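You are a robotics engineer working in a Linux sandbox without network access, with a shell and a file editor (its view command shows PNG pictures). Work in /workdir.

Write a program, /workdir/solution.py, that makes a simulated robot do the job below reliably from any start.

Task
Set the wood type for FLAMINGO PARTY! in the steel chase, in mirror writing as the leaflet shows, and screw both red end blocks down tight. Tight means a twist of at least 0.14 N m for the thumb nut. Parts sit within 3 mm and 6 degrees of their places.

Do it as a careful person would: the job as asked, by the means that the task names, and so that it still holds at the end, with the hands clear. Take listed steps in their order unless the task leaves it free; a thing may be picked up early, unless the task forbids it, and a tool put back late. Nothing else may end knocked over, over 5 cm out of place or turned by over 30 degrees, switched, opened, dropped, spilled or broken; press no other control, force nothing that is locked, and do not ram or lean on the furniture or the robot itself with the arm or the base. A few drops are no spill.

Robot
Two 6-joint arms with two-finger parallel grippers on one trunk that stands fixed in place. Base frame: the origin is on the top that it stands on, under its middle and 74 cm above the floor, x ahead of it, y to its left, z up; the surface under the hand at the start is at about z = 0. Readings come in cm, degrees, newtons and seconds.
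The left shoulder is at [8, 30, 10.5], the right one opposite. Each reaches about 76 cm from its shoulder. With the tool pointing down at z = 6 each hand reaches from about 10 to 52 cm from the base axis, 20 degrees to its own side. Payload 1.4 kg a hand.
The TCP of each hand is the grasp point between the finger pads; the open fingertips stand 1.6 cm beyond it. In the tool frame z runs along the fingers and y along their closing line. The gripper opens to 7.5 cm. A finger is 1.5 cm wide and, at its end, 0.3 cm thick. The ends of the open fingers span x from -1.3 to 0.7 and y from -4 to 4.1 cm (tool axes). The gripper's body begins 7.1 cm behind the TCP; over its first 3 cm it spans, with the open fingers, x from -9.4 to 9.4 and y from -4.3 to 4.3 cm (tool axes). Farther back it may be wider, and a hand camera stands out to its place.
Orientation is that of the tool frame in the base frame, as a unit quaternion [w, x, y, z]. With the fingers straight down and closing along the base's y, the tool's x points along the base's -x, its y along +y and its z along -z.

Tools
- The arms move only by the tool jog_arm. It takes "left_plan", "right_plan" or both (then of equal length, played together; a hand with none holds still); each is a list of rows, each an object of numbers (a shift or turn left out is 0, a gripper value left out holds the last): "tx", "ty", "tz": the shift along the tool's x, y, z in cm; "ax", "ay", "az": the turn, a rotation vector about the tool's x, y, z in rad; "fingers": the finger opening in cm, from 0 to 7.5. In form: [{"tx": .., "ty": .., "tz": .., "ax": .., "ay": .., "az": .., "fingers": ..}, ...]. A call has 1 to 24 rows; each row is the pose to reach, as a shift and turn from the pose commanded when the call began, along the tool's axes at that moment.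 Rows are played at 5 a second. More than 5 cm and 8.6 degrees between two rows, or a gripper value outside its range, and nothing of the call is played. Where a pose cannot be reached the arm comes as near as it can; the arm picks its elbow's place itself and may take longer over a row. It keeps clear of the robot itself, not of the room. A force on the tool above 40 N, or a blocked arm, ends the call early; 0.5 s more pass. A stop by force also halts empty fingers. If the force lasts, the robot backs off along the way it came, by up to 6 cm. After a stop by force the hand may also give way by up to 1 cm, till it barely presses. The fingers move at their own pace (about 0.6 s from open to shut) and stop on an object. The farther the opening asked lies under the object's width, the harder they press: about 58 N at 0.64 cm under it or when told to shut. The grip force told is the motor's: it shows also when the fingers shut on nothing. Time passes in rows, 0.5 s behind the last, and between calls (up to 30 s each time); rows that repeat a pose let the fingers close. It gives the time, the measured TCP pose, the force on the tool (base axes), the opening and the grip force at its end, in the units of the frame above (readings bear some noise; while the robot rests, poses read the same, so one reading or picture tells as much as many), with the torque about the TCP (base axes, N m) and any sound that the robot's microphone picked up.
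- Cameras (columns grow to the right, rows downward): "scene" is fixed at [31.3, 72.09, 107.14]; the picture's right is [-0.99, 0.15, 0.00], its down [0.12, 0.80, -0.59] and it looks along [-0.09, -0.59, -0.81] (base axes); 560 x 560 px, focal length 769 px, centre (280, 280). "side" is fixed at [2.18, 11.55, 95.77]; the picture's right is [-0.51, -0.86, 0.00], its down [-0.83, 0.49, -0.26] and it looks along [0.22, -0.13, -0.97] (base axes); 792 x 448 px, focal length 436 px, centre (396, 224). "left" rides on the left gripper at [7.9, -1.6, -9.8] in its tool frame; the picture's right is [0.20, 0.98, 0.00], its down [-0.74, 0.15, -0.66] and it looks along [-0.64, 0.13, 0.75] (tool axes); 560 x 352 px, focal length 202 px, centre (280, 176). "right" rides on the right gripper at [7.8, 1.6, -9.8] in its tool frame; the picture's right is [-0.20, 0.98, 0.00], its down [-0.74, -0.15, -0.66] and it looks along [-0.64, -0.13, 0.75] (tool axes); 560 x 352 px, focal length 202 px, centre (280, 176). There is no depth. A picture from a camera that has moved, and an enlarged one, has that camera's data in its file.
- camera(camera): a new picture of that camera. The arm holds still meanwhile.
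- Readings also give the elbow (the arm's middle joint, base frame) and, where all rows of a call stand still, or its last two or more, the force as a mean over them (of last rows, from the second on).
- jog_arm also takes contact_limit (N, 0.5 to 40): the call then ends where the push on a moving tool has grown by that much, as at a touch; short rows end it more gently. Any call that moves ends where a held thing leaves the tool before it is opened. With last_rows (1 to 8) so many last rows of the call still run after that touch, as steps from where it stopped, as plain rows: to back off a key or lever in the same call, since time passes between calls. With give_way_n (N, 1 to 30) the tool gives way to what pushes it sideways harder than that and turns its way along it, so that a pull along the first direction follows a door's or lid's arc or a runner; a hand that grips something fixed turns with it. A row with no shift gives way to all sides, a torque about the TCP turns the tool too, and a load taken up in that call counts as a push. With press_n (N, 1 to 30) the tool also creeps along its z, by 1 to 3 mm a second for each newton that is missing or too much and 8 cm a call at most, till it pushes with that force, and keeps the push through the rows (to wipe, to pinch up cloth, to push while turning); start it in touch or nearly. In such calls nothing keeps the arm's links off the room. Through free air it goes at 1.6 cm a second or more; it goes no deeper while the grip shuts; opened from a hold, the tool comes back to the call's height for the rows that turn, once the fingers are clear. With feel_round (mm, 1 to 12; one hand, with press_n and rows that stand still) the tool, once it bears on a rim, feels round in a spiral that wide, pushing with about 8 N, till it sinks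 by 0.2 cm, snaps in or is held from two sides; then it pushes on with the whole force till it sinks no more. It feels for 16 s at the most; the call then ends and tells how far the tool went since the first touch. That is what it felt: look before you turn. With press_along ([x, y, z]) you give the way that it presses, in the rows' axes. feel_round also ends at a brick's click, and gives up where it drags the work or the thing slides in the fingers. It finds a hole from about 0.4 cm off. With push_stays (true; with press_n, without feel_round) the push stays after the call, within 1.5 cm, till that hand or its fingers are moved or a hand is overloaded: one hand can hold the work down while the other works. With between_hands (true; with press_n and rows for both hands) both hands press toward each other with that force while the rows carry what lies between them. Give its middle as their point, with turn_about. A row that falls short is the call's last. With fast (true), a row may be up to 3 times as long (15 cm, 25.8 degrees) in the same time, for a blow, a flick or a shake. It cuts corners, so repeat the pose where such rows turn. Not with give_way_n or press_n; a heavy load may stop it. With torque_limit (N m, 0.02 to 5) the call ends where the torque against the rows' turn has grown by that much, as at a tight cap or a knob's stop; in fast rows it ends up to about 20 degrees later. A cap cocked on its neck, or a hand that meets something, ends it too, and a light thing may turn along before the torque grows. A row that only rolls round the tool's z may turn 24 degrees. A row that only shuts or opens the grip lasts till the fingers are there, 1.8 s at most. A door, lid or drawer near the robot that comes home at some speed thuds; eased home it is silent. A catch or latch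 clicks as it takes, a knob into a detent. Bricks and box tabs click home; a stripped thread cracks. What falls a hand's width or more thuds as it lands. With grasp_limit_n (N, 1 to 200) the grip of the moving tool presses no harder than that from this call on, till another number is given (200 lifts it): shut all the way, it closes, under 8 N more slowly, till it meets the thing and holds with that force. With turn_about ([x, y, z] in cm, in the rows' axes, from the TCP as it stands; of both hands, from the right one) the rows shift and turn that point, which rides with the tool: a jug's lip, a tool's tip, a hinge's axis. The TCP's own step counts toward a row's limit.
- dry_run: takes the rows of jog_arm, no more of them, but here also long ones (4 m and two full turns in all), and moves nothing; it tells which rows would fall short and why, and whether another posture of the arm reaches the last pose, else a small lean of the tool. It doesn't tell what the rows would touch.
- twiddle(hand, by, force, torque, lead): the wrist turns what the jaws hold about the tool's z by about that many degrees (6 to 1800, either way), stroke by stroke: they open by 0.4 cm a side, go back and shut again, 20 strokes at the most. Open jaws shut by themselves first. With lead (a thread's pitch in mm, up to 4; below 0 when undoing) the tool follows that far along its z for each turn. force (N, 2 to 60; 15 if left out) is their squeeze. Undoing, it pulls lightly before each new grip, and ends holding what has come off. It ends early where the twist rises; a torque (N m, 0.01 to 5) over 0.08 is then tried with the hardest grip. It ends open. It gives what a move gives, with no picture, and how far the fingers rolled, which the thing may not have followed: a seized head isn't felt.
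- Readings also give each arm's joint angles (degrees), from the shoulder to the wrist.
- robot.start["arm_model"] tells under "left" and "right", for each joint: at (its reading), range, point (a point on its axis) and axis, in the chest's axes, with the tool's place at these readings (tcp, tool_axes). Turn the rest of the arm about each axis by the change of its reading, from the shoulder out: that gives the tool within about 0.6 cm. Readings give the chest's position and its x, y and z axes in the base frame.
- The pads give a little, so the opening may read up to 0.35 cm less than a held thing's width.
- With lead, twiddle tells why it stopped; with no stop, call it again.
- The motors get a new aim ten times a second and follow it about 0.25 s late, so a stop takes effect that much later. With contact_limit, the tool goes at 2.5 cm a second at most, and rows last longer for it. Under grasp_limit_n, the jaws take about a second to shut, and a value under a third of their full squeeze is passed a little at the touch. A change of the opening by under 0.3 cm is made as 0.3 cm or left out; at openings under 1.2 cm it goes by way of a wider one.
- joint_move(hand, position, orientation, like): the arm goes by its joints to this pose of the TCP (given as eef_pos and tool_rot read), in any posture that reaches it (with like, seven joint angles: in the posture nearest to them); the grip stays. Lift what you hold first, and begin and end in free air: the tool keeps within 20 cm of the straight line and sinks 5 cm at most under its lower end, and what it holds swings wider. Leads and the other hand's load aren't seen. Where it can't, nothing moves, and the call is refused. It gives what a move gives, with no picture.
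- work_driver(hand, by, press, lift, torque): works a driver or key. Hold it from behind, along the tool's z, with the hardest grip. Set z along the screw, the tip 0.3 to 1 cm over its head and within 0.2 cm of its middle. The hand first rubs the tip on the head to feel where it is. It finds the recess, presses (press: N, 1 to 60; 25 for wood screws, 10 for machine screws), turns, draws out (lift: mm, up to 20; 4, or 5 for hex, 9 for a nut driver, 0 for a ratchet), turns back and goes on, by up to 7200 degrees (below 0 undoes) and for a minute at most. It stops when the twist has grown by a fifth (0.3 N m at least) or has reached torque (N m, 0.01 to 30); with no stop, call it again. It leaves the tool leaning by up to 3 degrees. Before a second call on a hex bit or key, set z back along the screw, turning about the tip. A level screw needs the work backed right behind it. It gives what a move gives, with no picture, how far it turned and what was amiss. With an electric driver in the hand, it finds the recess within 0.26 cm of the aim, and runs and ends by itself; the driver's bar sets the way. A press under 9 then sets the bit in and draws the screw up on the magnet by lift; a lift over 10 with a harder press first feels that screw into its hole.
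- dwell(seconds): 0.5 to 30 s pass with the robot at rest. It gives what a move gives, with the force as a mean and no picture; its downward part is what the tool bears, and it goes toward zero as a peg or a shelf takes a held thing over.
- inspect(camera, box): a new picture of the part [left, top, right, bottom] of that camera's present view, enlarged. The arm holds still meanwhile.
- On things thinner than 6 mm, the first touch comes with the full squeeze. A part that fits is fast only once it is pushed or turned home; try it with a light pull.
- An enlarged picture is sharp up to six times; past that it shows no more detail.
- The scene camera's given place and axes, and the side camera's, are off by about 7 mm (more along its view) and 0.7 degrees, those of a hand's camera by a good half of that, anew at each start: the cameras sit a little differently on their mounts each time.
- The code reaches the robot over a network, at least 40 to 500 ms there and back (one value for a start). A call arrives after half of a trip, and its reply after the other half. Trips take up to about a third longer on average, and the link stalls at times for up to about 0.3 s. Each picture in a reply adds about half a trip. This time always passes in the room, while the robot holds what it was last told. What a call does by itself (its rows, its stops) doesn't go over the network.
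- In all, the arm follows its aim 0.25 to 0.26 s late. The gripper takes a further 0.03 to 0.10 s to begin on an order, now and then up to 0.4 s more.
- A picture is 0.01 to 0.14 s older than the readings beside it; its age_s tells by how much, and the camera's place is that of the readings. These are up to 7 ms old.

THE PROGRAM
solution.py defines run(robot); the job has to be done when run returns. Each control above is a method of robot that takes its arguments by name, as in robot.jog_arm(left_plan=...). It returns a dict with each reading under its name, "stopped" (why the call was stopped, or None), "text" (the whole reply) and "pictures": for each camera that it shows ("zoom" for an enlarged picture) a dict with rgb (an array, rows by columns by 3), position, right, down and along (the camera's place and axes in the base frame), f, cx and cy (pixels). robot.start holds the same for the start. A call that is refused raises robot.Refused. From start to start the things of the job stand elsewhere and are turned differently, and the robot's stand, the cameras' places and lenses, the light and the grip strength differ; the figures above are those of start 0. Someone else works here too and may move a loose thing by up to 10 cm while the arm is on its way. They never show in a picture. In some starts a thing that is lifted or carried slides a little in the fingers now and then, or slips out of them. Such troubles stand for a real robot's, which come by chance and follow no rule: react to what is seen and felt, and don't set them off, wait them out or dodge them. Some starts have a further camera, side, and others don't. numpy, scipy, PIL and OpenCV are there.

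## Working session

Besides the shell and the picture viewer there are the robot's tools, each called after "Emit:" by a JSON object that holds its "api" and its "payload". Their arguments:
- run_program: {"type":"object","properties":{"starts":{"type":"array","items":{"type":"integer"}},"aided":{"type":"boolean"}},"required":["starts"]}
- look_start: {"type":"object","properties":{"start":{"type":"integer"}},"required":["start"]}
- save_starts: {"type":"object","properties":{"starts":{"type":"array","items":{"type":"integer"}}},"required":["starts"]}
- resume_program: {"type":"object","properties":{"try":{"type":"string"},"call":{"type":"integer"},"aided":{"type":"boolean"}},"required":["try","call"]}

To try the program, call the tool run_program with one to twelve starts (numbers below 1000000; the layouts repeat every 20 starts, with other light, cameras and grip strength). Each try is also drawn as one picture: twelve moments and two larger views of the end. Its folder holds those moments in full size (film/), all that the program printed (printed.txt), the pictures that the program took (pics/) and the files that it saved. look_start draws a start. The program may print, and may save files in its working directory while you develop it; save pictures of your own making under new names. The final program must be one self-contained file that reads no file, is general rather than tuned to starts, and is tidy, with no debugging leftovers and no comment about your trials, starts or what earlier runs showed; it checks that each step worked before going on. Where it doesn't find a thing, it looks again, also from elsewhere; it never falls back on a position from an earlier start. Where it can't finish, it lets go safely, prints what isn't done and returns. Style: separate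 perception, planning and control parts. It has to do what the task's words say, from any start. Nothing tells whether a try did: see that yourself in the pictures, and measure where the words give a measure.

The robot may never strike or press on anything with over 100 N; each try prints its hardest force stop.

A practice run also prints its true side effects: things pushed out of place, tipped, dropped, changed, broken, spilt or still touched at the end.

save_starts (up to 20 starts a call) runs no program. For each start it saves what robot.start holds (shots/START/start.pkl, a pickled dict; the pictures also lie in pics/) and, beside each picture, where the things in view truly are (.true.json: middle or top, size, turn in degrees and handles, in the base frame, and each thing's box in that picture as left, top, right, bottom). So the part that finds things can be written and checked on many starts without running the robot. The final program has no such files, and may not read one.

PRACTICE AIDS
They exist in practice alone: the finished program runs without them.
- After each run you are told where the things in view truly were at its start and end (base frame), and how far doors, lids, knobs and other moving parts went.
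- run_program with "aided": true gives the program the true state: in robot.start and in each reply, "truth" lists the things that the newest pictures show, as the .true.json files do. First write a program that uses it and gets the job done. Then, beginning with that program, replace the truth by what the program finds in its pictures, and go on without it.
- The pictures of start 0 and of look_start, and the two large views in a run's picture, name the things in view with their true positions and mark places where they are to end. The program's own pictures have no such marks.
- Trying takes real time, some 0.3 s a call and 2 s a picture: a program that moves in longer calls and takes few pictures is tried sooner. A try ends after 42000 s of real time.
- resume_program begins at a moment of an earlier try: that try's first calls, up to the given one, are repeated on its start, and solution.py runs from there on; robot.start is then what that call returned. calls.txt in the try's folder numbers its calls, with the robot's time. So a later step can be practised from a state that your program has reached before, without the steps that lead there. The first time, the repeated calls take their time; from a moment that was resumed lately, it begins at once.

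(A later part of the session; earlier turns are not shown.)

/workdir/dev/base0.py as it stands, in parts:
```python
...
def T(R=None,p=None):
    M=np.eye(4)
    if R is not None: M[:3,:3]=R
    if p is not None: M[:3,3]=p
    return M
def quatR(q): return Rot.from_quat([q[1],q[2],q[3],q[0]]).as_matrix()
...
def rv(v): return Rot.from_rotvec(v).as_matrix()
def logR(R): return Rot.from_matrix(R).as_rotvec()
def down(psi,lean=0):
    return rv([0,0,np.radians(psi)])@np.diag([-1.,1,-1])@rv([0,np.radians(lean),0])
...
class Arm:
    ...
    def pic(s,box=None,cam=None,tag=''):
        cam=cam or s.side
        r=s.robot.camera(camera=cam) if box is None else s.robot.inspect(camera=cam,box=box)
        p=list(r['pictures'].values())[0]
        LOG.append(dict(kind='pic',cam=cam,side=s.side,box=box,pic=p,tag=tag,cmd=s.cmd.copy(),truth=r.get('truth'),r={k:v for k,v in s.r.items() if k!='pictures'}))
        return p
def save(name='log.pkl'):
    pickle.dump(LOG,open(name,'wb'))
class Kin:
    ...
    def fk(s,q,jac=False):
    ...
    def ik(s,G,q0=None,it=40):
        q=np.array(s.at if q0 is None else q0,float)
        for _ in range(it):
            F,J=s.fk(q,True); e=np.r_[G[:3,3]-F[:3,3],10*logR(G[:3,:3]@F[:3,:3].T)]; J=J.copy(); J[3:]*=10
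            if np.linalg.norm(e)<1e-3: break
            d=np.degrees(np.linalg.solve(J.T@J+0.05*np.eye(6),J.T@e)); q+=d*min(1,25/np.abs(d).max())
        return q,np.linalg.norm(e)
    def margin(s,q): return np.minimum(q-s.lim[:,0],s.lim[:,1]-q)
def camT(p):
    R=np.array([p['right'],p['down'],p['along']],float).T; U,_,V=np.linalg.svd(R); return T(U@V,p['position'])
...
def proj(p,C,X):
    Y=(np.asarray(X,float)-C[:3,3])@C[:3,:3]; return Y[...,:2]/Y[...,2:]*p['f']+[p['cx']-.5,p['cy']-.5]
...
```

View /workdir/pics/m1.png

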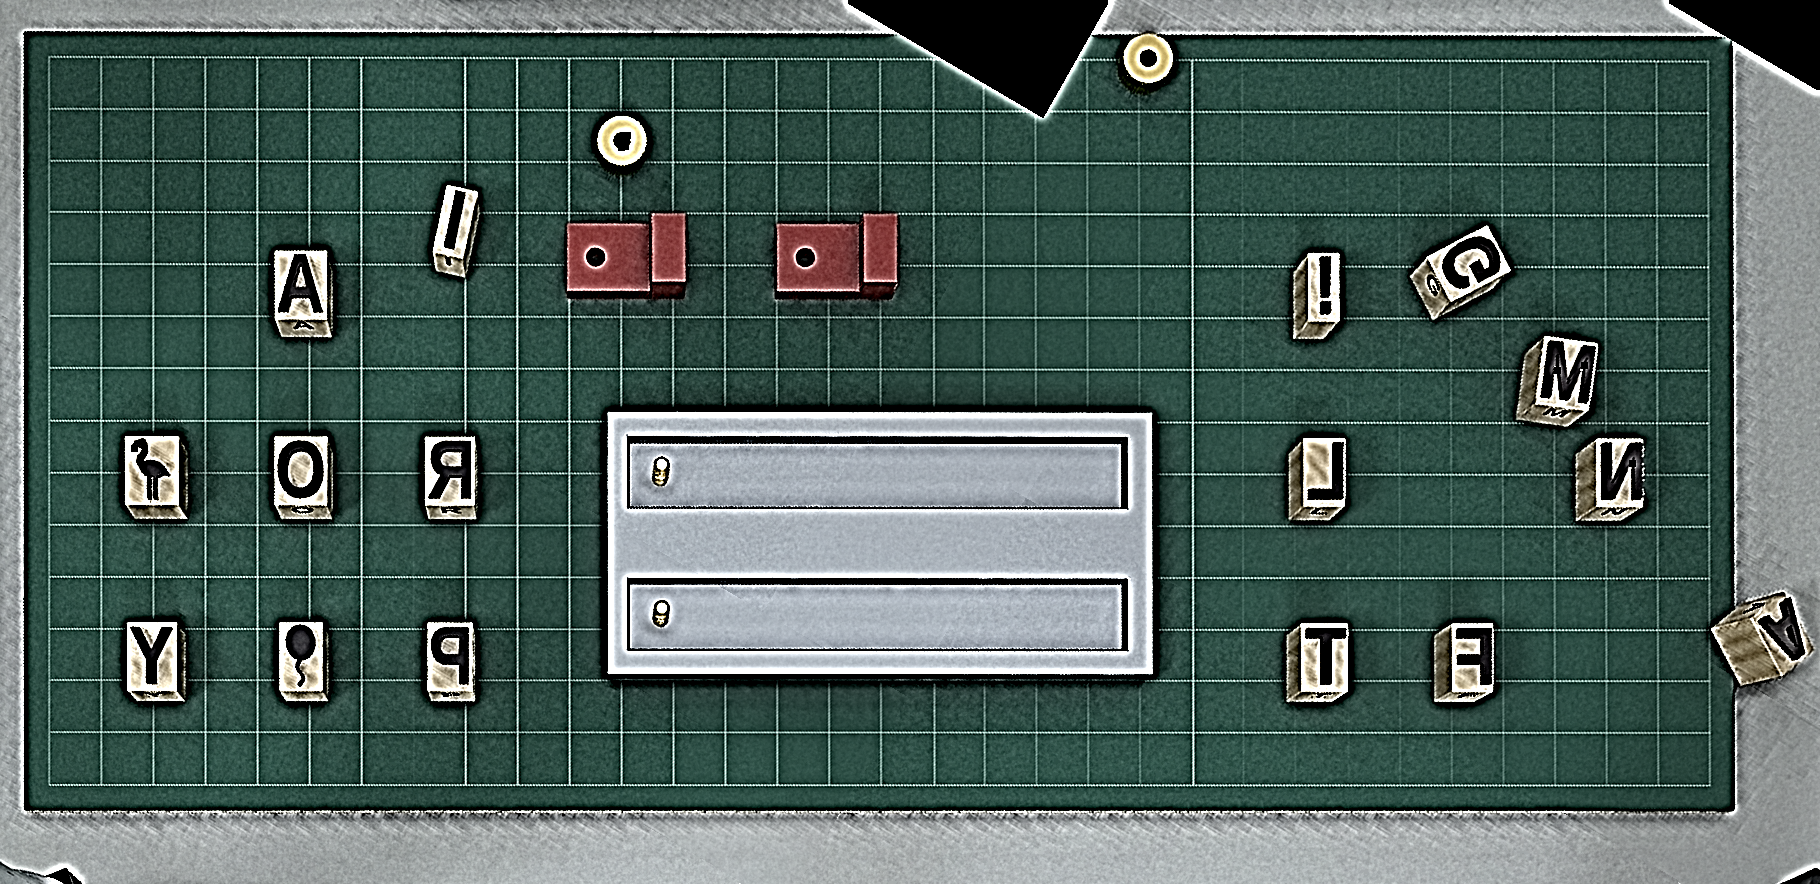

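```bash
cd /workdir/dev; cat > vis0.py <<'E'
from base0 import *
import cv2
from scipy.ndimage import gaussian_filter1d
def inv(M): 
    R=M[:3,:3].T; return T(R,-R@M[:3,3])
def app(M,X): return np.asarray(X,float)@M[:3,:3].T+M[:3,3]
def exp6(d): return T(rv(d[3:]),d[:3])
def log6(M): return np.r_[M[:3,3],logR(M[:3,:3])]
def samp(img,uv):
    sh=uv.shape[:-1]; m=uv.reshape(sh[0],-1,2).astype(np.float32)
    return cv2.remap(img,m[...,0],m[...,1],cv2.INTER_LINEAR,borderMode=cv2.BORDER_CONSTANT,borderValue=0).reshape(sh+img.shape[2:])
def pj(p,Y): return Y[...,:2]/np.maximum(Y[...,2:],1e-3)*p['f']+[p['cx']-.5,p['cy']-.5]
def greenmask(rgb):
    a=cv2.GaussianBlur(rgb.astype(np.float32),(0,0),.8); r,g,b=a[...,0],a[...,1],a[...,2]
    return ((g-r)/(g+r+10)>0.11)&(g>b*0.95)
def jac(p,M,X,n):
    # M: object in camera; perturbation in the object's frame
    Y=app(M,X); z=Y[:,2:]
    g=np.c_[n*p['f']/z,-(n*Y[:,:2]).sum(1,keepdims=True)*p['f']/z**2]@M[:3,:3]
    return np.c_[g,np.cross(X,g)]
MX,MY=15,33
def gridsegs():
    A=[];B=[]
    for x in range(-14,15,2):
        for y in range(-32,32,2): A.append([x,y+.15,0]);B.append([x,y+1.85,0])
    for y in range(-32,33,2):
        for x in range(-14,14,2): A.append([x+.15,y,0]);B.append([x+1.85,y,0])
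    return np.array(A),np.array(B)
GA,GB=gridsegs()
def grid_meas(p,M,ridge,ok,rng):
    a,b=app(M,GA),app(M,GB); k=(a[:,2]>3)&(b[:,2]>3)
    ua,ub=pj(p,a),pj(p,b); h,w=ridge.shape; mid=(ua+ub)/2; L=np.linalg.norm(ub-ua,axis=1)
    k&=(mid[:,0]>0)&(mid[:,0]<w)&(mid[:,1]>0)&(mid[:,1]<h)&(L>5)
    ua,ub,L=ua[k],ub[k],L[k]; X=(GA[k]+GB[k])/2; d=(ub-ua)/L[:,None]; n=np.c_[-d[:,1],d[:,0]]
    side=np.cross(GB[k]-GA[k],[0,0,1])/1.7
    pitch=np.abs(((pj(p,app(M,X+side*.1))-pj(p,app(M,X)))*n).sum(1))*20
    t=np.linspace(0,1,14); R=int(np.ceil(rng)); o=np.arange(-R-1,R+1.01,.5)
    uv=ua[:,None,None]+(ub-ua)[:,None,None]*t[None,:,None,None]+n[:,None,None]*o[None,None,:,None]
    v=samp(ridge,uv); m=samp(ok,uv)>.99; c=m.sum(1)
    pr=(v*m).sum(1)/np.maximum(c,1); good=(c>=8)&(np.abs(o)[None]<=np.minimum(rng,pitch*.45)[:,None])
    i=np.clip(np.argmax(np.where(good,pr,-9),1),1,len(o)-2); j=np.arange(len(i))
    y0,y1,y2=pr[j,i-1],pr[j,i],pr[j,i+1]
    val=good[j,i]&(y1>=y0)&(y1>=y2)&(y1>0)&(pitch>6)&(c[j,i-1]>=8)&(c[j,i+1]>=8)
    off=o[i]+.25*(y0-y2)/np.minimum(y0-2*y1+y2,-1e-6)
    tgt=ua+n*off[:,None]
    return X[val],n[val],(tgt*n).sum(1)[val],y1[val],(good.any(1)&(pitch>6)).sum()
def border_meas(p,M,green,rng):
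    X=[];D=[]
    for sx in(-1,1):
        for y in np.arange(-32.5,33,1.): X.append([sx*MX,y,0]);D.append([sx,0,0])
        for x in np.arange(-14.5,15,1.): X.append([x,sx*MY,0]);D.append([0,sx,0])
    X=np.array(X,float);D=np.array(D,float); Y=app(M,X); u=pj(p,Y); h,w=green.shape
    k=(Y[:,2]>3)&(u[:,0]>-rng)&(u[:,0]<w+rng)&(u[:,1]>-rng)&(u[:,1]<h+rng); X,D,u=X[k],D[k],u[k]
    if not len(X): return X,np.zeros((0,2)),np.zeros(0)
    d=pj(p,app(M,X+np.cross(D,[0,0,.1])))-u; n=np.c_[-d[:,1],d[:,0]]; n/=np.linalg.norm(n,axis=1)[:,None]
    n*=np.sign(((pj(p,app(M,X+D*.1))-u)*n).sum(1))[:,None]
    o=np.arange(-rng-5,rng+6.); uv=u[:,None]+n[:,None]*o[None,:,None]
    g=samp(green.astype(np.float32),uv)>.5; br=samp(p['rgb'].min(2),uv)>70
    hit=g[:,:-6]&g[:,2:-4]&~g[:,3:-3]&br[:,6:]&~g[:,6:]
    i=hit.shape[1]-1-np.argmax(hit[:,::-1],1); val=hit.any(1)
    return X[val],n[val],((u*n).sum(1)+o[i+2])[val]
def solve(p,M,X,n,c,w,sig,M0=None,Q=None,it=4):
    for _ in range(it):
        r=c-(pj(p,app(M,X))*n).sum(1); J=jac(p,M,X,n); W=w/sig**2/(1+(r/sig/2)**2)**2
        H=J.T@(J*W[:,None]); g=J.T@(W*r)
        if Q is not None:
            Jp=Q[1]; e=log6(M0@inv(M)); H=H+Jp(M).T@Q[0]@Jp(M); g=g+Jp(M).T@Q[0]@e
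        M=M@exp6(np.linalg.solve(H+1e-6*np.eye(6),g))
    return M,r,H
def Ad(M):
    R=M[:3,:3];t=M[:3,3]; S=np.array([[0,-t[2],t[1]],[t[2],0,-t[0]],[-t[1],t[0],0]]); A=np.zeros((6,6)); A[:3,:3]=R;A[3:,3:]=R;A[:3,3:]=S@R; return A
def prep(p):
    gr=greenmask(p['rgb']); ok=cv2.erode(gr.astype(np.uint8),np.ones((5,5))).astype(np.float32)
    g=np.log(p['rgb'].astype(np.float32)@np.float32([.4,.4,.2])+10)
    s=max(1,p['f']/400)
    nb=lambda s: cv2.GaussianBlur(g*ok,(0,0),s)/np.maximum(cv2.GaussianBlur(ok,(0,0),s),1e-3)
    return gr,ok,np.clip((nb(.7*s)-nb(2.2*s))*100,-6,6)
def locate(p,M0,starts=30,rs=np.random.default_rng(0),sp=.7,sa=3):
    gr,ok,ridge=prep(p); Q=(np.diag([1/sp**2]*3+[1/np.radians(sa)**2]*3),Ad); best=None
    Mb=M0
    for rng in (40,20,8):
        X,n,c=border_meas(p,Mb,gr,rng)
        if len(X): Mb,r,H=solve(p,Mb,X,n,c,np.full(len(X),.2),rng/6,M0,Q)
    Xb,nb,cb=border_meas(p,Mb,gr,5); Mb,r,H=solve(p,Mb,Xb,nb,cb,np.full(len(Xb),.1),1,M0,Q)
    Lc=np.linalg.cholesky(np.linalg.inv(H))
    for s in range(starts):
        M=Mb@exp6(Lc@rs.normal(size=6)*(s>0))
        for rng,sig in((8,2.5),(6,1.5),(4,1),(3,.6),(2,.4),(1.5,.25)):
            X,n,c,y,N=grid_meas(p,M,ridge,ok,rng)
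            M,r,H=solve(p,M,X,n,c,np.minimum(y,2)**2/4,sig,M0,Q,it=2)
        inl=np.abs(r)<.5; sc=np.minimum(y,2)[inl].sum()
        X2,n2,c2=border_meas(p,M,gr,2); sc+=len(X2)
        if best is None or sc>best[0]: best=(sc,M,inl.sum(),N,np.median(np.abs(r)),len(X2),len(Xb),s)
        if inl.sum()>.7*N and len(X2)>=.8*len(Xb): break
    return best
E
cat > t4.py <<'E'
from vis0 import *
import sys
out={}
for s in (0,3,11):
    L=pickle.load(open(f'../runs/004_start{s}/log.pkl','rb'))
    st=pickle.load(open(f'../shots/{s}/start.pkl','rb'))
    import json
    ch=[x for x in json.load(open(f'../shots/{s}/pics/000_side.true.json'))['things'] if x['name']=='type chase'][0]
    W=T(rv([0,0,np.radians(ch['yaw']+90)]),ch['centre'][:2]+[.6])@T(None,[5,0,0])
    for i,e in enumerate(L):
        if e['kind']!='pic' or e['cam']=='side' or e['box']: continue
        p=e['pic'];C=camT(p);t0=time.time()
        b=locate(p,inv(C)@W); Ct=W@inv(b[1]); sd=e['side']
        Tt=T(quatR(e['r'][sd+'_tool_rot']),e['r'][sd+'_eef_pos']); X=inv(Tt)@C; T2=Ct@inv(X)
        print(s,sd[0],Tt[:3,3].round(0),'dp',T2[:3,3]-Tt[:3,3],'dR',np.degrees(logR(T2[:3,:3]@Tt[:3,:3].T)).round(1),'tool',np.degrees(logR(Tt[:3,:3].T@T2[:3,:3])).round(1),'inl %d/%d med %.2f b %d/%d s%d'%b[2:],'%.1fs'%(time.time()-t0))
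        out[s,i]=(sd,Tt,X,Ct,e['r'][sd+'_joint angles'],W,b[2:])
pickle.dump(out,open('cal.pkl','wb'))
E
python3 t4.py
```

```text
0 l [36. 26. 16.] dp [ 0.1   0.36 -0.26] dR [-0.4  1.2 -1.5] tool [0.6 1.2 1.4] inl 179/203 med 0.16 b 60/59 s0 0.1s
0 l [32. 20. 13.] dp [ 0.34  0.35 -0.24] dR [ 0.   1.2 -1.3] tool [0.9 0.9 1.3] inl 245/311 med 0.21 b 77/80 s0 0.2s
0 l [30. 20.  8.] dp [ 0.17  0.2  -0.34] dR [ 0.2  1.2 -1.3] tool [1.2 0.2 1.3] inl 186/226 med 0.16 b 39/40 s0 0.2s
0 l [24. 24.  8.] dp [ 0.02  0.05 -0.41] dR [ 0.1  1.1 -1.5] tool [ 1.  -0.5  1.5] inl 212/264 med 0.15 b 88/89 s0 0.2s
0 l [24. 24.  8.] dp [ 0.14  0.36 -0.22] dR [-0.6  1.3 -1.7] tool [-0.1  1.4  1.7] inl 169/216 med 0.17 b 57/57 s0 0.1s
0 l [26.  9. 12.] dp [ 0.34  0.35 -0.4 ] dR [ 0.9  0.9 -1.3] tool [0.9 0.9 1.3] inl 178/224 med 0.16 b 65/66 s0 0.1s
0 l [28.  4.  6.] dp [ 0.37  0.55 -0.46] dR [ 1.2  0.9 -1.3] tool [0.9 1.2 1.3] inl 132/168 med 0.15 b 34/35 s0 0.1s
0 l [29. -3.  6.] dp [ 0.5   0.5  -0.48] dR [ 1.3  0.8 -1.4] tool [0.8 1.3 1.4] inl 135/194 med 0.16 b 44/43 s19 2.3s
0 r [ 36. -26.  16.] dp [-0.32  0.29 -0.34] dR [0.3 1.7 0.7] tool [-0.4  1.7 -0.7] inl 206/229 med 0.09 b 57/57 s0 0.1s
0 r [ 32. -20.  12.] dp [-0.14 -0.15 -0.19] dR [-0.4  1.8  0.5] tool [-0.9  1.6 -0.5] inl 276/342 med 0.15 b 80/83 s0 0.2s
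0 r [ 30. -20.   8.] dp [-0.05 -0.31 -0.37] dR [-0.4  1.7  0.4] tool [-1.6  0.4 -0.4] inl 219/252 med 0.10 b 39/40 s0 0.1s
0 r [ 24. -24.   8.] dp [-0.01 -0.29 -0.48] dR [-0.3  1.7  0.5] tool [-1.6 -0.6 -0.5] inl 272/301 med 0.11 b 92/94 s0 0.1s
0 r [ 24. -24.   8.] dp [-0.09  0.41 -0.16] dR [0.2 2.  0.8] tool [ 0.8  1.8 -0.8] inl 190/237 med 0.12 b 52/53 s0 0.1s
0 r [26. -7. 12.] dp [ 0.26 -0.62 -0.49] dR [-1.6  1.3  0.5] tool [-1.2  1.6 -0.5] inl 187/235 med 0.14 b 52/51 s0 0.1s
0 r [28. -3.  6.] dp [ 0.34 -0.85 -0.47] dR [-1.7  1.3  0.5] tool [-1.3  1.7 -0.5] inl 166/197 med 0.11 b 33/34 s1 0.2s
0 r [28.  4.  6.] dp [ 0.51 -0.87 -0.57] dR [-2.   1.1  0.5] tool [-1.1  2.  -0.5] inl 170/195 med 0.12 b 44/45 s0 0.1s
3 l [36. 26. 16.] dp [-0.02 -0.16 -0.04] dR [-1.4 -0.4 -0.1] tool [ 1.4 -0.4 -0.1] inl 250/292 med 0.17 b 65/65 s0 0.1s
3 l [32. 20. 12.] dp [-0.23 -0.16 -0.1 ] dR [-1.4  0.1  0.2] tool [ 1.1 -0.9 -0.2] inl 292/363 med 0.19 b 112/113 s0 0.2s
3 l [30. 20.  8.] dp [-0.46  0.05 -0.17] dR [-1.4  0.4  0.2] tool [ 0.4 -1.4 -0.2] inl 194/238 med 0.15 b 38/39 s0 0.2s
3 l [24. 24.  8.] dp [-0.51  0.14 -0.16] dR [-1.4  0.4  0.2] tool [-0.3 -1.4 -0.2] inl 215/255 med 0.16 b 81/83 s0 0.2s
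3 l [24. 24.  8.] dp [ 0.19 -0.22  0.01] dR [-1.3 -0.5 -0.2] tool [1.4 0.2 0.2] inl 175/221 med 0.17 b 61/60 s0 0.1s
3 l [31.  9. 12.] dp [-0.46  0.07 -0.23] dR [-1.1  0.7  0.2] tool [ 0.7 -1.1 -0.2] inl 181/230 med 0.14 b 58/58 s0 0.1s
3 l [33.  4.  6.] dp [-0.45  0.14 -0.24] dR [-0.9  0.8  0.2] tool [ 0.8 -0.9 -0.2] inl 133/174 med 0.15 b 47/48 s0 0.1s
3 l [34. -3.  6.] dp [-0.37  0.08 -0.26] dR [-0.9  0.7  0.2] tool [ 0.7 -0.9 -0.2] inl 156/205 med 0.17 b 49/50 s0 0.1s
3 r [ 36. -26.  16.] dp [-0.03  0.21 -0.3 ] dR [1.2 3.  0.4] tool [-1.3  3.  -0.2] inl 246/288 med 0.14 b 64/64 s0 0.1s
3 r [ 32. -20.  12.] dp [ 0.1  -0.14 -0.23] dR [ 0.4  3.2 -0. ] tool [-2.5  2.   0. ] inl 321/394 med 0.15 b 114/113 s0 0.2s
3 r [ 30. -20.   8.] dp [ 0.04 -0.16 -0.45] dR [ 0.3  3.4 -0. ] tool [-3.4 -0.3  0. ] inl 185/241 med 0.14 b 42/40 s0 0.2s
3 r [ 24. -24.   8.] dp [-0.09 -0.05 -0.56] dR [0.3 3.4 0.1] tool [-2.8 -1.9 -0.1] inl 215/264 med 0.15 b 75/76 s0 0.1s
3 r [ 24. -24.   8.] dp [ 0.06  0.31 -0.07] dR [1.  2.9 0.4] tool [ 0.5  3.  -0.4] inl 176/218 med 0.17 b 54/53 s0 0.1s
3 r [31. -8. 12.] dp [ 0.33 -0.52 -0.46] dR [-0.9  3.2 -0.1] tool [-3.2  1.   0.1] inl 188/253 med 0.15 b 55/56 s0 0.2s
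3 r [33. -3.  6.] dp [ 0.39 -0.78 -0.5 ] dR [-1.1  3.2  0. ] tool [-3.2  1.1 -0. ] inl 173/204 med 0.12 b 33/34 s0 0.1s
3 r [34.  5.  6.] dp [ 0.59 -0.87 -0.62] dR [-1.5  3.   0. ] tool [-3.   1.5 -0. ] inl 172/196 med 0.12 b 41/40 s0 0.1s
11 l [36. 26. 16.] dp [ 0.57 -0.09 -0.33] dR [-0.9  1.1 -0.1] tool [ 0.9  1.1 -0.1] inl 208/227 med 0.16 b 62/64 s0 0.1s
11 l [32. 20. 12.] dp [ 0.25 -0.31 -0.42] dR [0.  1.1 0.3] tool [ 0.8  0.8 -0.3] inl 259/342 med 0.21 b 66/67 s0 0.2s
11 l [30. 20.  8.] dp [-0.31 -0.18 -0.53] dR [0.3 0.8 0.2] tool [ 0.8  0.3 -0.2] inl 203/231 med 0.16 b 34/34 s0 0.2s
11 l [24. 24.  8.] dp [-0.59  0.   -0.57] dR [-0.1  0.6  0.2] tool [ 0.5 -0.4 -0.2] inl 218/248 med 0.14 b 69/72 s0 0.2s
11 l [24. 24.  8.] dp [ 0.7   0.17 -0.4 ] dR [-0.8  1.1 -0.1] tool [0.1 1.4 0.1] inl 171/212 med 0.17 b 60/59 s0 0.1s
11 l [26. 14. 12.] dp [-0.28 -0.12 -0.58] dR [0.7 0.8 0.2] tool [ 0.8  0.7 -0.2] inl 182/233 med 0.16 b 55/55 s0 0.2s
11 l [28.  9.  6.] dp [-0.29  0.04 -0.61] dR [0.9 0.7 0.2] tool [ 0.7  0.9 -0.2] inl 142/174 med 0.12 b 29/30 s0 0.1s
11 l [28.  2.  6.] dp [-0.17  0.06 -0.73] dR [1.1 0.6 0.2] tool [ 0.6  1.1 -0.2] inl 141/198 med 0.13 b 41/43 s0 0.1s
11 r [ 36. -26.  16.] dp [-0.89  0.65 -0.13] dR [ 1.3 -0.3  2.4] tool [-1.7 -0.3 -2.1] inl 153/186 med 0.07 b 53/50 s0 0.1s
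11 r [ 32. -20.  12.] dp [-0.85  0.22 -0.29] dR [1.4 0.4 2. ] tool [-1.3 -0.8 -2. ] inl 248/313 med 0.16 b 84/84 s0 0.2s
11 r [ 30. -20.   8.] dp [-0.65 -0.1  -0.36] dR [1.2 0.4 2. ] tool [-0.4 -1.2 -2. ] inl 214/249 med 0.12 b 55/56 s0 0.2s
11 r [ 24. -24.   8.] dp [-0.44 -0.02 -0.34] dR [ 1.1 -0.   2.1] tool [ 0.6 -1.  -2. ] inl 234/283 med 0.12 b 97/102 s0 0.1s
11 r [ 24. -24.   8.] dp [-0.55  1.06 -0.06] dR [ 2.2 -0.2  2.4] tool [-2.   0.9 -2.4] inl 157/207 med 0.15 b 46/47 s0 0.1s
11 r [26. -2. 12.] dp [-0.62 -0.06 -0.62] dR [0.2 1.  2. ] tool [-1.  -0.2 -2. ] inl 185/236 med 0.13 b 70/70 s0 0.1s
11 r [28.  3.  6.] dp [-0.51 -0.3  -0.68] dR [0.2 1.  2. ] tool [-1.  -0.2 -2. ] inl 160/183 med 0.11 b 46/49 s0 0.1s
```

```bash
cd /workdir/dev; cat > t5.py <<'E'
from vis0 import *
from scipy.optimize import least_squares
cal=pickle.load(open('cal.pkl','rb'))
for s in (0,3,11):
  st=pickle.load(open(f'../shots/{s}/start.pkl','rb'))
  for sd in('left','right'):
    K=Kin(st,sd); D=[v for k,v in cal.items() if k[0]==s and v[0]==sd]
    X0=D[0][2]
    if s==0: print(X0.round(4))
    def res(x,full=True):
        R=[]
        for _,Tt,X,Ct,q,W,_ in D:
            q,_=K.ik(Tt,np.array(q)[K.idx]); F,J=K.fk(q,True)
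            tau=-J[2]/30
            dq=x[:6]+np.r_[0,x[12]*tau[1],x[13]*tau[2],0,0,0]
            G=K.fk(q+dq)@X@exp6(np.r_[x[6:9],np.radians(x[9:12])])
            Gt=T(rv([0,0,np.radians(x[16])]),[x[14],x[15],0])@Ct
            a=G@inv(X); b=Gt@inv(X)
            R.append(np.r_[(b[:3,3]-a[:3,3])/.03,np.degrees(logR(b[:3,:3]@a[:3,:3].T))/.1])
        R=np.array(R)
        return np.r_[R.ravel(),x[:6]/2,x[6:9]/.4,x[9:12]/.4,x[12:14]/1,x[14:16]/.05,x[16]/.3] if full else R*np.r_[[.03]*3,[.1]*3]
    o=least_squares(res,np.zeros(17)); x=o.x
    print(s,sd,'dq',x[:6],'mount',x[6:12],'sag',x[12:14],x[14:]); print('   rms',np.sqrt((res(x,False)**2).mean(0)).round(3)*10)
E
python3 t5.py
```

```text
[[ 0.2  -0.74 -0.64  7.89]
 [ 0.98  0.15  0.13 -1.57]
 [ 0.   -0.66  0.76 -9.82]
 [ 0.    0.    0.    1.  ]]
0 left dq [-1.37 -0.75  0.52  0.92 -0.57 -1.92] mount [-0.05 -0.01  0.35  0.26  0.03  0.17] sag [ 0.69 -0.28] [-0.06 -0.11  0.75]
   rms [0.61 0.54 0.53 1.95 2.12 1.22]
[[-0.2  -0.74 -0.64  7.83]
 [ 0.98 -0.15 -0.13  1.5 ]
 [-0.   -0.65  0.76 -9.79]
 [ 0.    0.    0.    1.  ]]
0 right dq [-2.18 -1.25  0.18  2.1  -0.62 -0.97] mount [ 0.17 -0.5   0.24 -0.01 -0.14 -0.33] sag [ 1.1  -0.01] [-0.05 -0.2  -1.59]
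   rms [0.56 0.69 0.83 1.96 2.64 1.31]
3 left dq [-0.22 -0.38 -0.06 -0.56 -1.14 -0.38] mount [-0.33 -0.05  0.01 -0.06 -0.2  -0.03] sag [0.4  0.28] [-0.01 -0.14 -0.44]
   rms [0.29 0.21 0.25 1.06 0.83 1.24]
3 right dq [-3.02 -0.27 -0.83  3.33 -1.79 -1.1 ] mount [ 0.08 -0.41  0.47 -0.18 -0.06 -0.14] sag [0.55 0.38] [-0.09 -0.1  -1.96]
   rms [0.33 0.53 0.63 0.89 1.06 1.27]
11 left dq [-1.09 -0.64  1.27  0.02 -0.66 -0.42] mount [-0.53  0.28  0.51  0.54  0.08  0.18] sag [ 0.69 -0.81] [-0.06 -0.16  0.42]
   rms [0.55 0.32 0.75 2.39 2.   1.33]
11 right dq [-0.12 -1.25  0.4  -0.65 -1.57 -2.64] mount [ 0.35 -0.49 -0.24  0.56  0.11 -0.15] sag [ 1.28 -0.25] [ 0.1  -0.34  0.65]
   rms [0.74 0.53 1.09 1.92 3.   1.44]
```

```bash
cd /workdir; ls dev runs; cat dev/base0.py > solution.py; cat >> solution.py <<'E'
def run(robot):
    import io,contextlib
    with contextlib.redirect_stdout(open('out.txt','w')): work(robot)
    save()
def work(robot):
    L=Arm(robot,'left'); R=Arm(robot,'right')
    K={s:Kin(robot.start,s) for s in('left','right')}
    def go(A,G,**kw):
        q,e=K[A.side].ik(G)
        if e>.01 or K[A.side].margin(q).min()<2: print('skip',q); return False
        A.go(G,**kw); return True
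    def zoom(A,p,X,size,tag):
        C=camT(p); u=proj(p,C,X); h=size/2*p['f']/((np.array(X)-C[:3,3])@C[:3,2]); h=max(h,30); w=h*560/352
        u=np.clip(u,[w,h],[560-w,352-h])
        A.pic([int(u[0]-w),int(u[1]-h),int(u[0]+w),int(u[1]+h)],tag=tag)
    def view(A,psi,lean,p,things):
        if not go(A,T(down(psi,lean),p),hold=3): return
        p=A.pic(tag='full')
        for tag,X,size in things: zoom(A,p,X,size,tag)
    # the right arm first: chase, blocks
    L.go(T(down(0),[30,42,12]))
    for w in (7.5,5,2.6,1.2,0):
        R.go(R.cmd,fingers=w); R.pic([200,110,340,198],tag='fingers%.1f'%R.r['right_width']); R.pic(tag='full')
    R.go(R.cmd,fingers=7.5)
    view(R,0,0,[34,-20,11],[('F',[21.7,-21.6,2.6],5),('L',[28.7,-16,2.6],5),('M',[28.7,-21.6,2.6],5),('N',[28.7,-27.2,2.6],5),('G',[36.6,-21.5,2.6],5),('!',[35.7,-16,2.6],5)])
    view(R,0,0,[26,-19,9],[('F',[21.7,-21.6,2.6],5),('T',[21.7,-16,2.6],5)])
    view(R,0,0,[30,-4,9],[('chaseR',[26.2,-7,1.5],11),('c1',[28.9,-8,1.5],5),('c2',[23.5,-8,1.5],5)])
    view(R,90,0,[26.2,-2,7],[('chaseR',[26.2,-7,1.5],11),('c1',[28.9,-8,1.5],5),('c2',[23.5,-8,1.5],5),('chaseL',[26.2,8,1.5],9)])
    view(R,90,0,[28.9,7,6.5],[('chaseL',[26.2,8,1.5],11),('s1',[28.9,9,1.5],5),('s2',[23.5,9,1.5],5)])
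    R.go(T(down(30),[32,-22,12]));R.go(T(down(0),[30,-42,12]))
    view(L,0,0,[33,23,10],[('R',[28.7,17,2.6],5),('O',[28.7,22.6,2.6],5),('fl',[28.7,28.2,2.6],5),('A',[35.7,22.6,2.6],5),('I',[38.1,16.8,2.6],5)])
    view(L,0,0,[26,23,9],[('P',[21.7,17,2.6],5),('ba',[21.7,22.6,2.6],5),('Y',[21.7,28.2,2.6],5)])
    view(L,0,0,[40,9,7],[('end',[37,11,1.5],6),('end2',[37,3,1.5],6),('nut',[41.2,11,1.2],4)])
    view(L,-90,0,[37,8,6.5],[('end',[37,11,1.5],6),('end2',[37,3,1.5],6),('nut',[41.2,11,1.2],4)])
    view(L,-90,0,[26.2,8,7],[('chaseL',[26.2,8,1.5],11),('s1',[28.9,9,1.5],5),('s2',[23.5,9,1.5],5)])
    view(L,-90,0,[28.9,-5,6],[('chaseR',[26.2,-7,1.5],11),('c1',[28.9,-8,1.5],5),('c2',[23.5,-8,1.5],5)])
    view(L,0,0,[26,8,7],[('chaseL',[26.2,8,1.5],11),('s1',[28.9,9,1.5],5),('s2',[23.5,9,1.5],5)])
    # the left fingers seen by the right hand and the fixed cameras
    go(L,T(down(0),[32,8,12]),fingers=2.6)
    for cam in ('scene','side'):
        p=robot.start['pictures'][cam]; u=proj(p,camT(p),[32,8,16]); h=70 if cam=='scene' else 50
        L.pic([int(u[0]-h),int(u[1]-h),int(u[0]+h),int(u[1]+h)],cam=cam,tag='hand')
    go(R,T(down(90),[32,-20,10])); p=R.pic(tag='hand')
    go(R,T(down(90,-30),[32,-16,12])); p=R.pic(tag='hand'); zoom(R,p,[32,8,13],10,'hand')
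    go(L,T(down(-90),[32,8,12])); p=R.pic(tag='hand'); zoom(R,p,[32,8,13],10,'hand')
    p=robot.start['pictures']['scene']; u=proj(p,camT(p),[32,8,16]); h=70
    L.pic([int(u[0]-h),int(u[1]-h),int(u[0]+h),int(u[1]+h)],cam='scene',tag='hand')
E
```

```text
dev:
base0.py
cal.pkl
t1.py
t2.py
t3.py
t4.py
t5.py
vis0.py

runs:
002_start0
003_start0
004_start0
004_start11
004_start3
```

Emit:
{"api": "run_program", "payload": {"starts": [0], "aided": true}}

```text
start 0: the program ran to its end; ended at 64 s after 96 calls; force stops 0; side effects: none; picture: runs/005_start0/film.png
truly, at the start (base frame, cm): type chase middle [26.2, 0.7, 1.7], turned -90.0 degrees; letter block middle [21.7, -21.6, 1.8], turned -90.0 degrees; letter block middle [28.7, -16.0, 1.8], turned -90.0 degrees; letter block middle [35.7, 22.6, 1.8], turned -90.0 degrees; letter block middle [28.7, -21.6, 1.8], turned -90.0 degrees; letter block middle [38.1, 16.8, 1.8], turned 78.0 degrees; letter block middle [28.7, -27.2, 1.8], turned -90.0 degrees; letter block middle [36.6, -21.5, 1.8], turned 28.0 degrees; letter block middle [28.7, 22.6, 1.8], turned -90.0 degrees; flamingo block middle [28.7, 28.2, 1.8], turned -90.0 degrees; letter block middle [21.7, 17.0, 1.8], turned -90.0 degrees; letter block middle [22.6, -33.2, 1.6], turned 127.0 degrees; letter block middle [28.7, 17.0, 1.8], turned -90.0 degrees; letter block middle [21.7, -16.0, 1.8], turned -90.0 degrees; letter block middle [21.7, 28.2, 1.8], turned -90.0 degrees; exclamation block middle [35.7, -16.0, 1.8], turned -90.0 degrees
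truly, at the end (base frame, cm): type chase middle [26.2, 0.7, 1.7], turned -90.0 degrees; letter block middle [21.7, -21.6, 1.8], turned -90.0 degrees; letter block middle [28.7, -16.0, 1.8], turned -90.0 degrees; letter block middle [35.7, 22.6, 1.8], turned -90.0 degrees; letter block middle [28.7, -21.6, 1.8], turned -90.0 degrees; letter block middle [38.1, 16.8, 1.8], turned 78.0 degrees; letter block middle [28.7, -27.2, 1.8], turned -90.0 degrees; letter block middle [36.6, -21.5, 1.8], turned 28.0 degrees; letter block middle [28.7, 22.6, 1.8], turned -90.0 degrees; flamingo block middle [28.7, 28.2, 1.8], turned -90.0 degrees; letter block middle [21.7, 17.0, 1.8], turned -90.0 degrees; letter block middle [22.6, -33.2, 1.6], turned 127.0 degrees; letter block middle [28.7, 17.0, 1.8], turned -90.0 degrees; letter block middle [21.7, -16.0, 1.8], turned -90.0 degrees; letter block middle [21.7, 28.2, 1.8], turned -90.0 degrees; exclamation block middle [35.7, -16.0, 1.8], turned -90.0 degrees
```

```bash
cd /workdir/dev; grep -c . ../runs/005_start0/out.txt; grep -E 'skip|STOP' ../runs/005_start0/out.txt; cat > mont.py <<'E'
import pickle,sys,cv2,numpy as np
from PIL import Image
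def mont(ims,cols,out,labels=None,scale=1):
    h=max(i.shape[0] for i in ims);w=max(i.shape[1] for i in ims); rows=-(-len(ims)//cols)
    M=np.zeros((h*rows,w*cols,3),np.uint8)
    for k,i in enumerate(ims):
        i=np.ascontiguousarray(i).copy()
        if labels: cv2.putText(i,str(labels[k]),(4,18),0,.6,(255,0,255),2)
        M[h*(k//cols):h*(k//cols)+i.shape[0],w*(k%cols):w*(k%cols)+i.shape[1]]=i
    if scale!=1: M=cv2.resize(M,None,fx=scale,fy=scale,interpolation=cv2.INTER_AREA)
    Image.fromarray(M).save(out)
E
python3 -c "
from mont import *
L=pickle.load(open('../runs/005_start0/log.pkl','rb'))
def m(tags,cols,out,sc=1):
    I=[i for i,e in enumerate(L) if e['kind']=='pic' and any(e['tag'].startswith(t) for t in tags)]
    mont([L[i]['pic']['rgb'] for i in I],cols,out,[str(i)+L[i]['tag'] for i in I],sc)
m(['c1','s1','end','nut'],3,'../pics/m1.png',.95)
m(['hand'],3,'../pics/m2.png',.7)
"
```

```text
25
```

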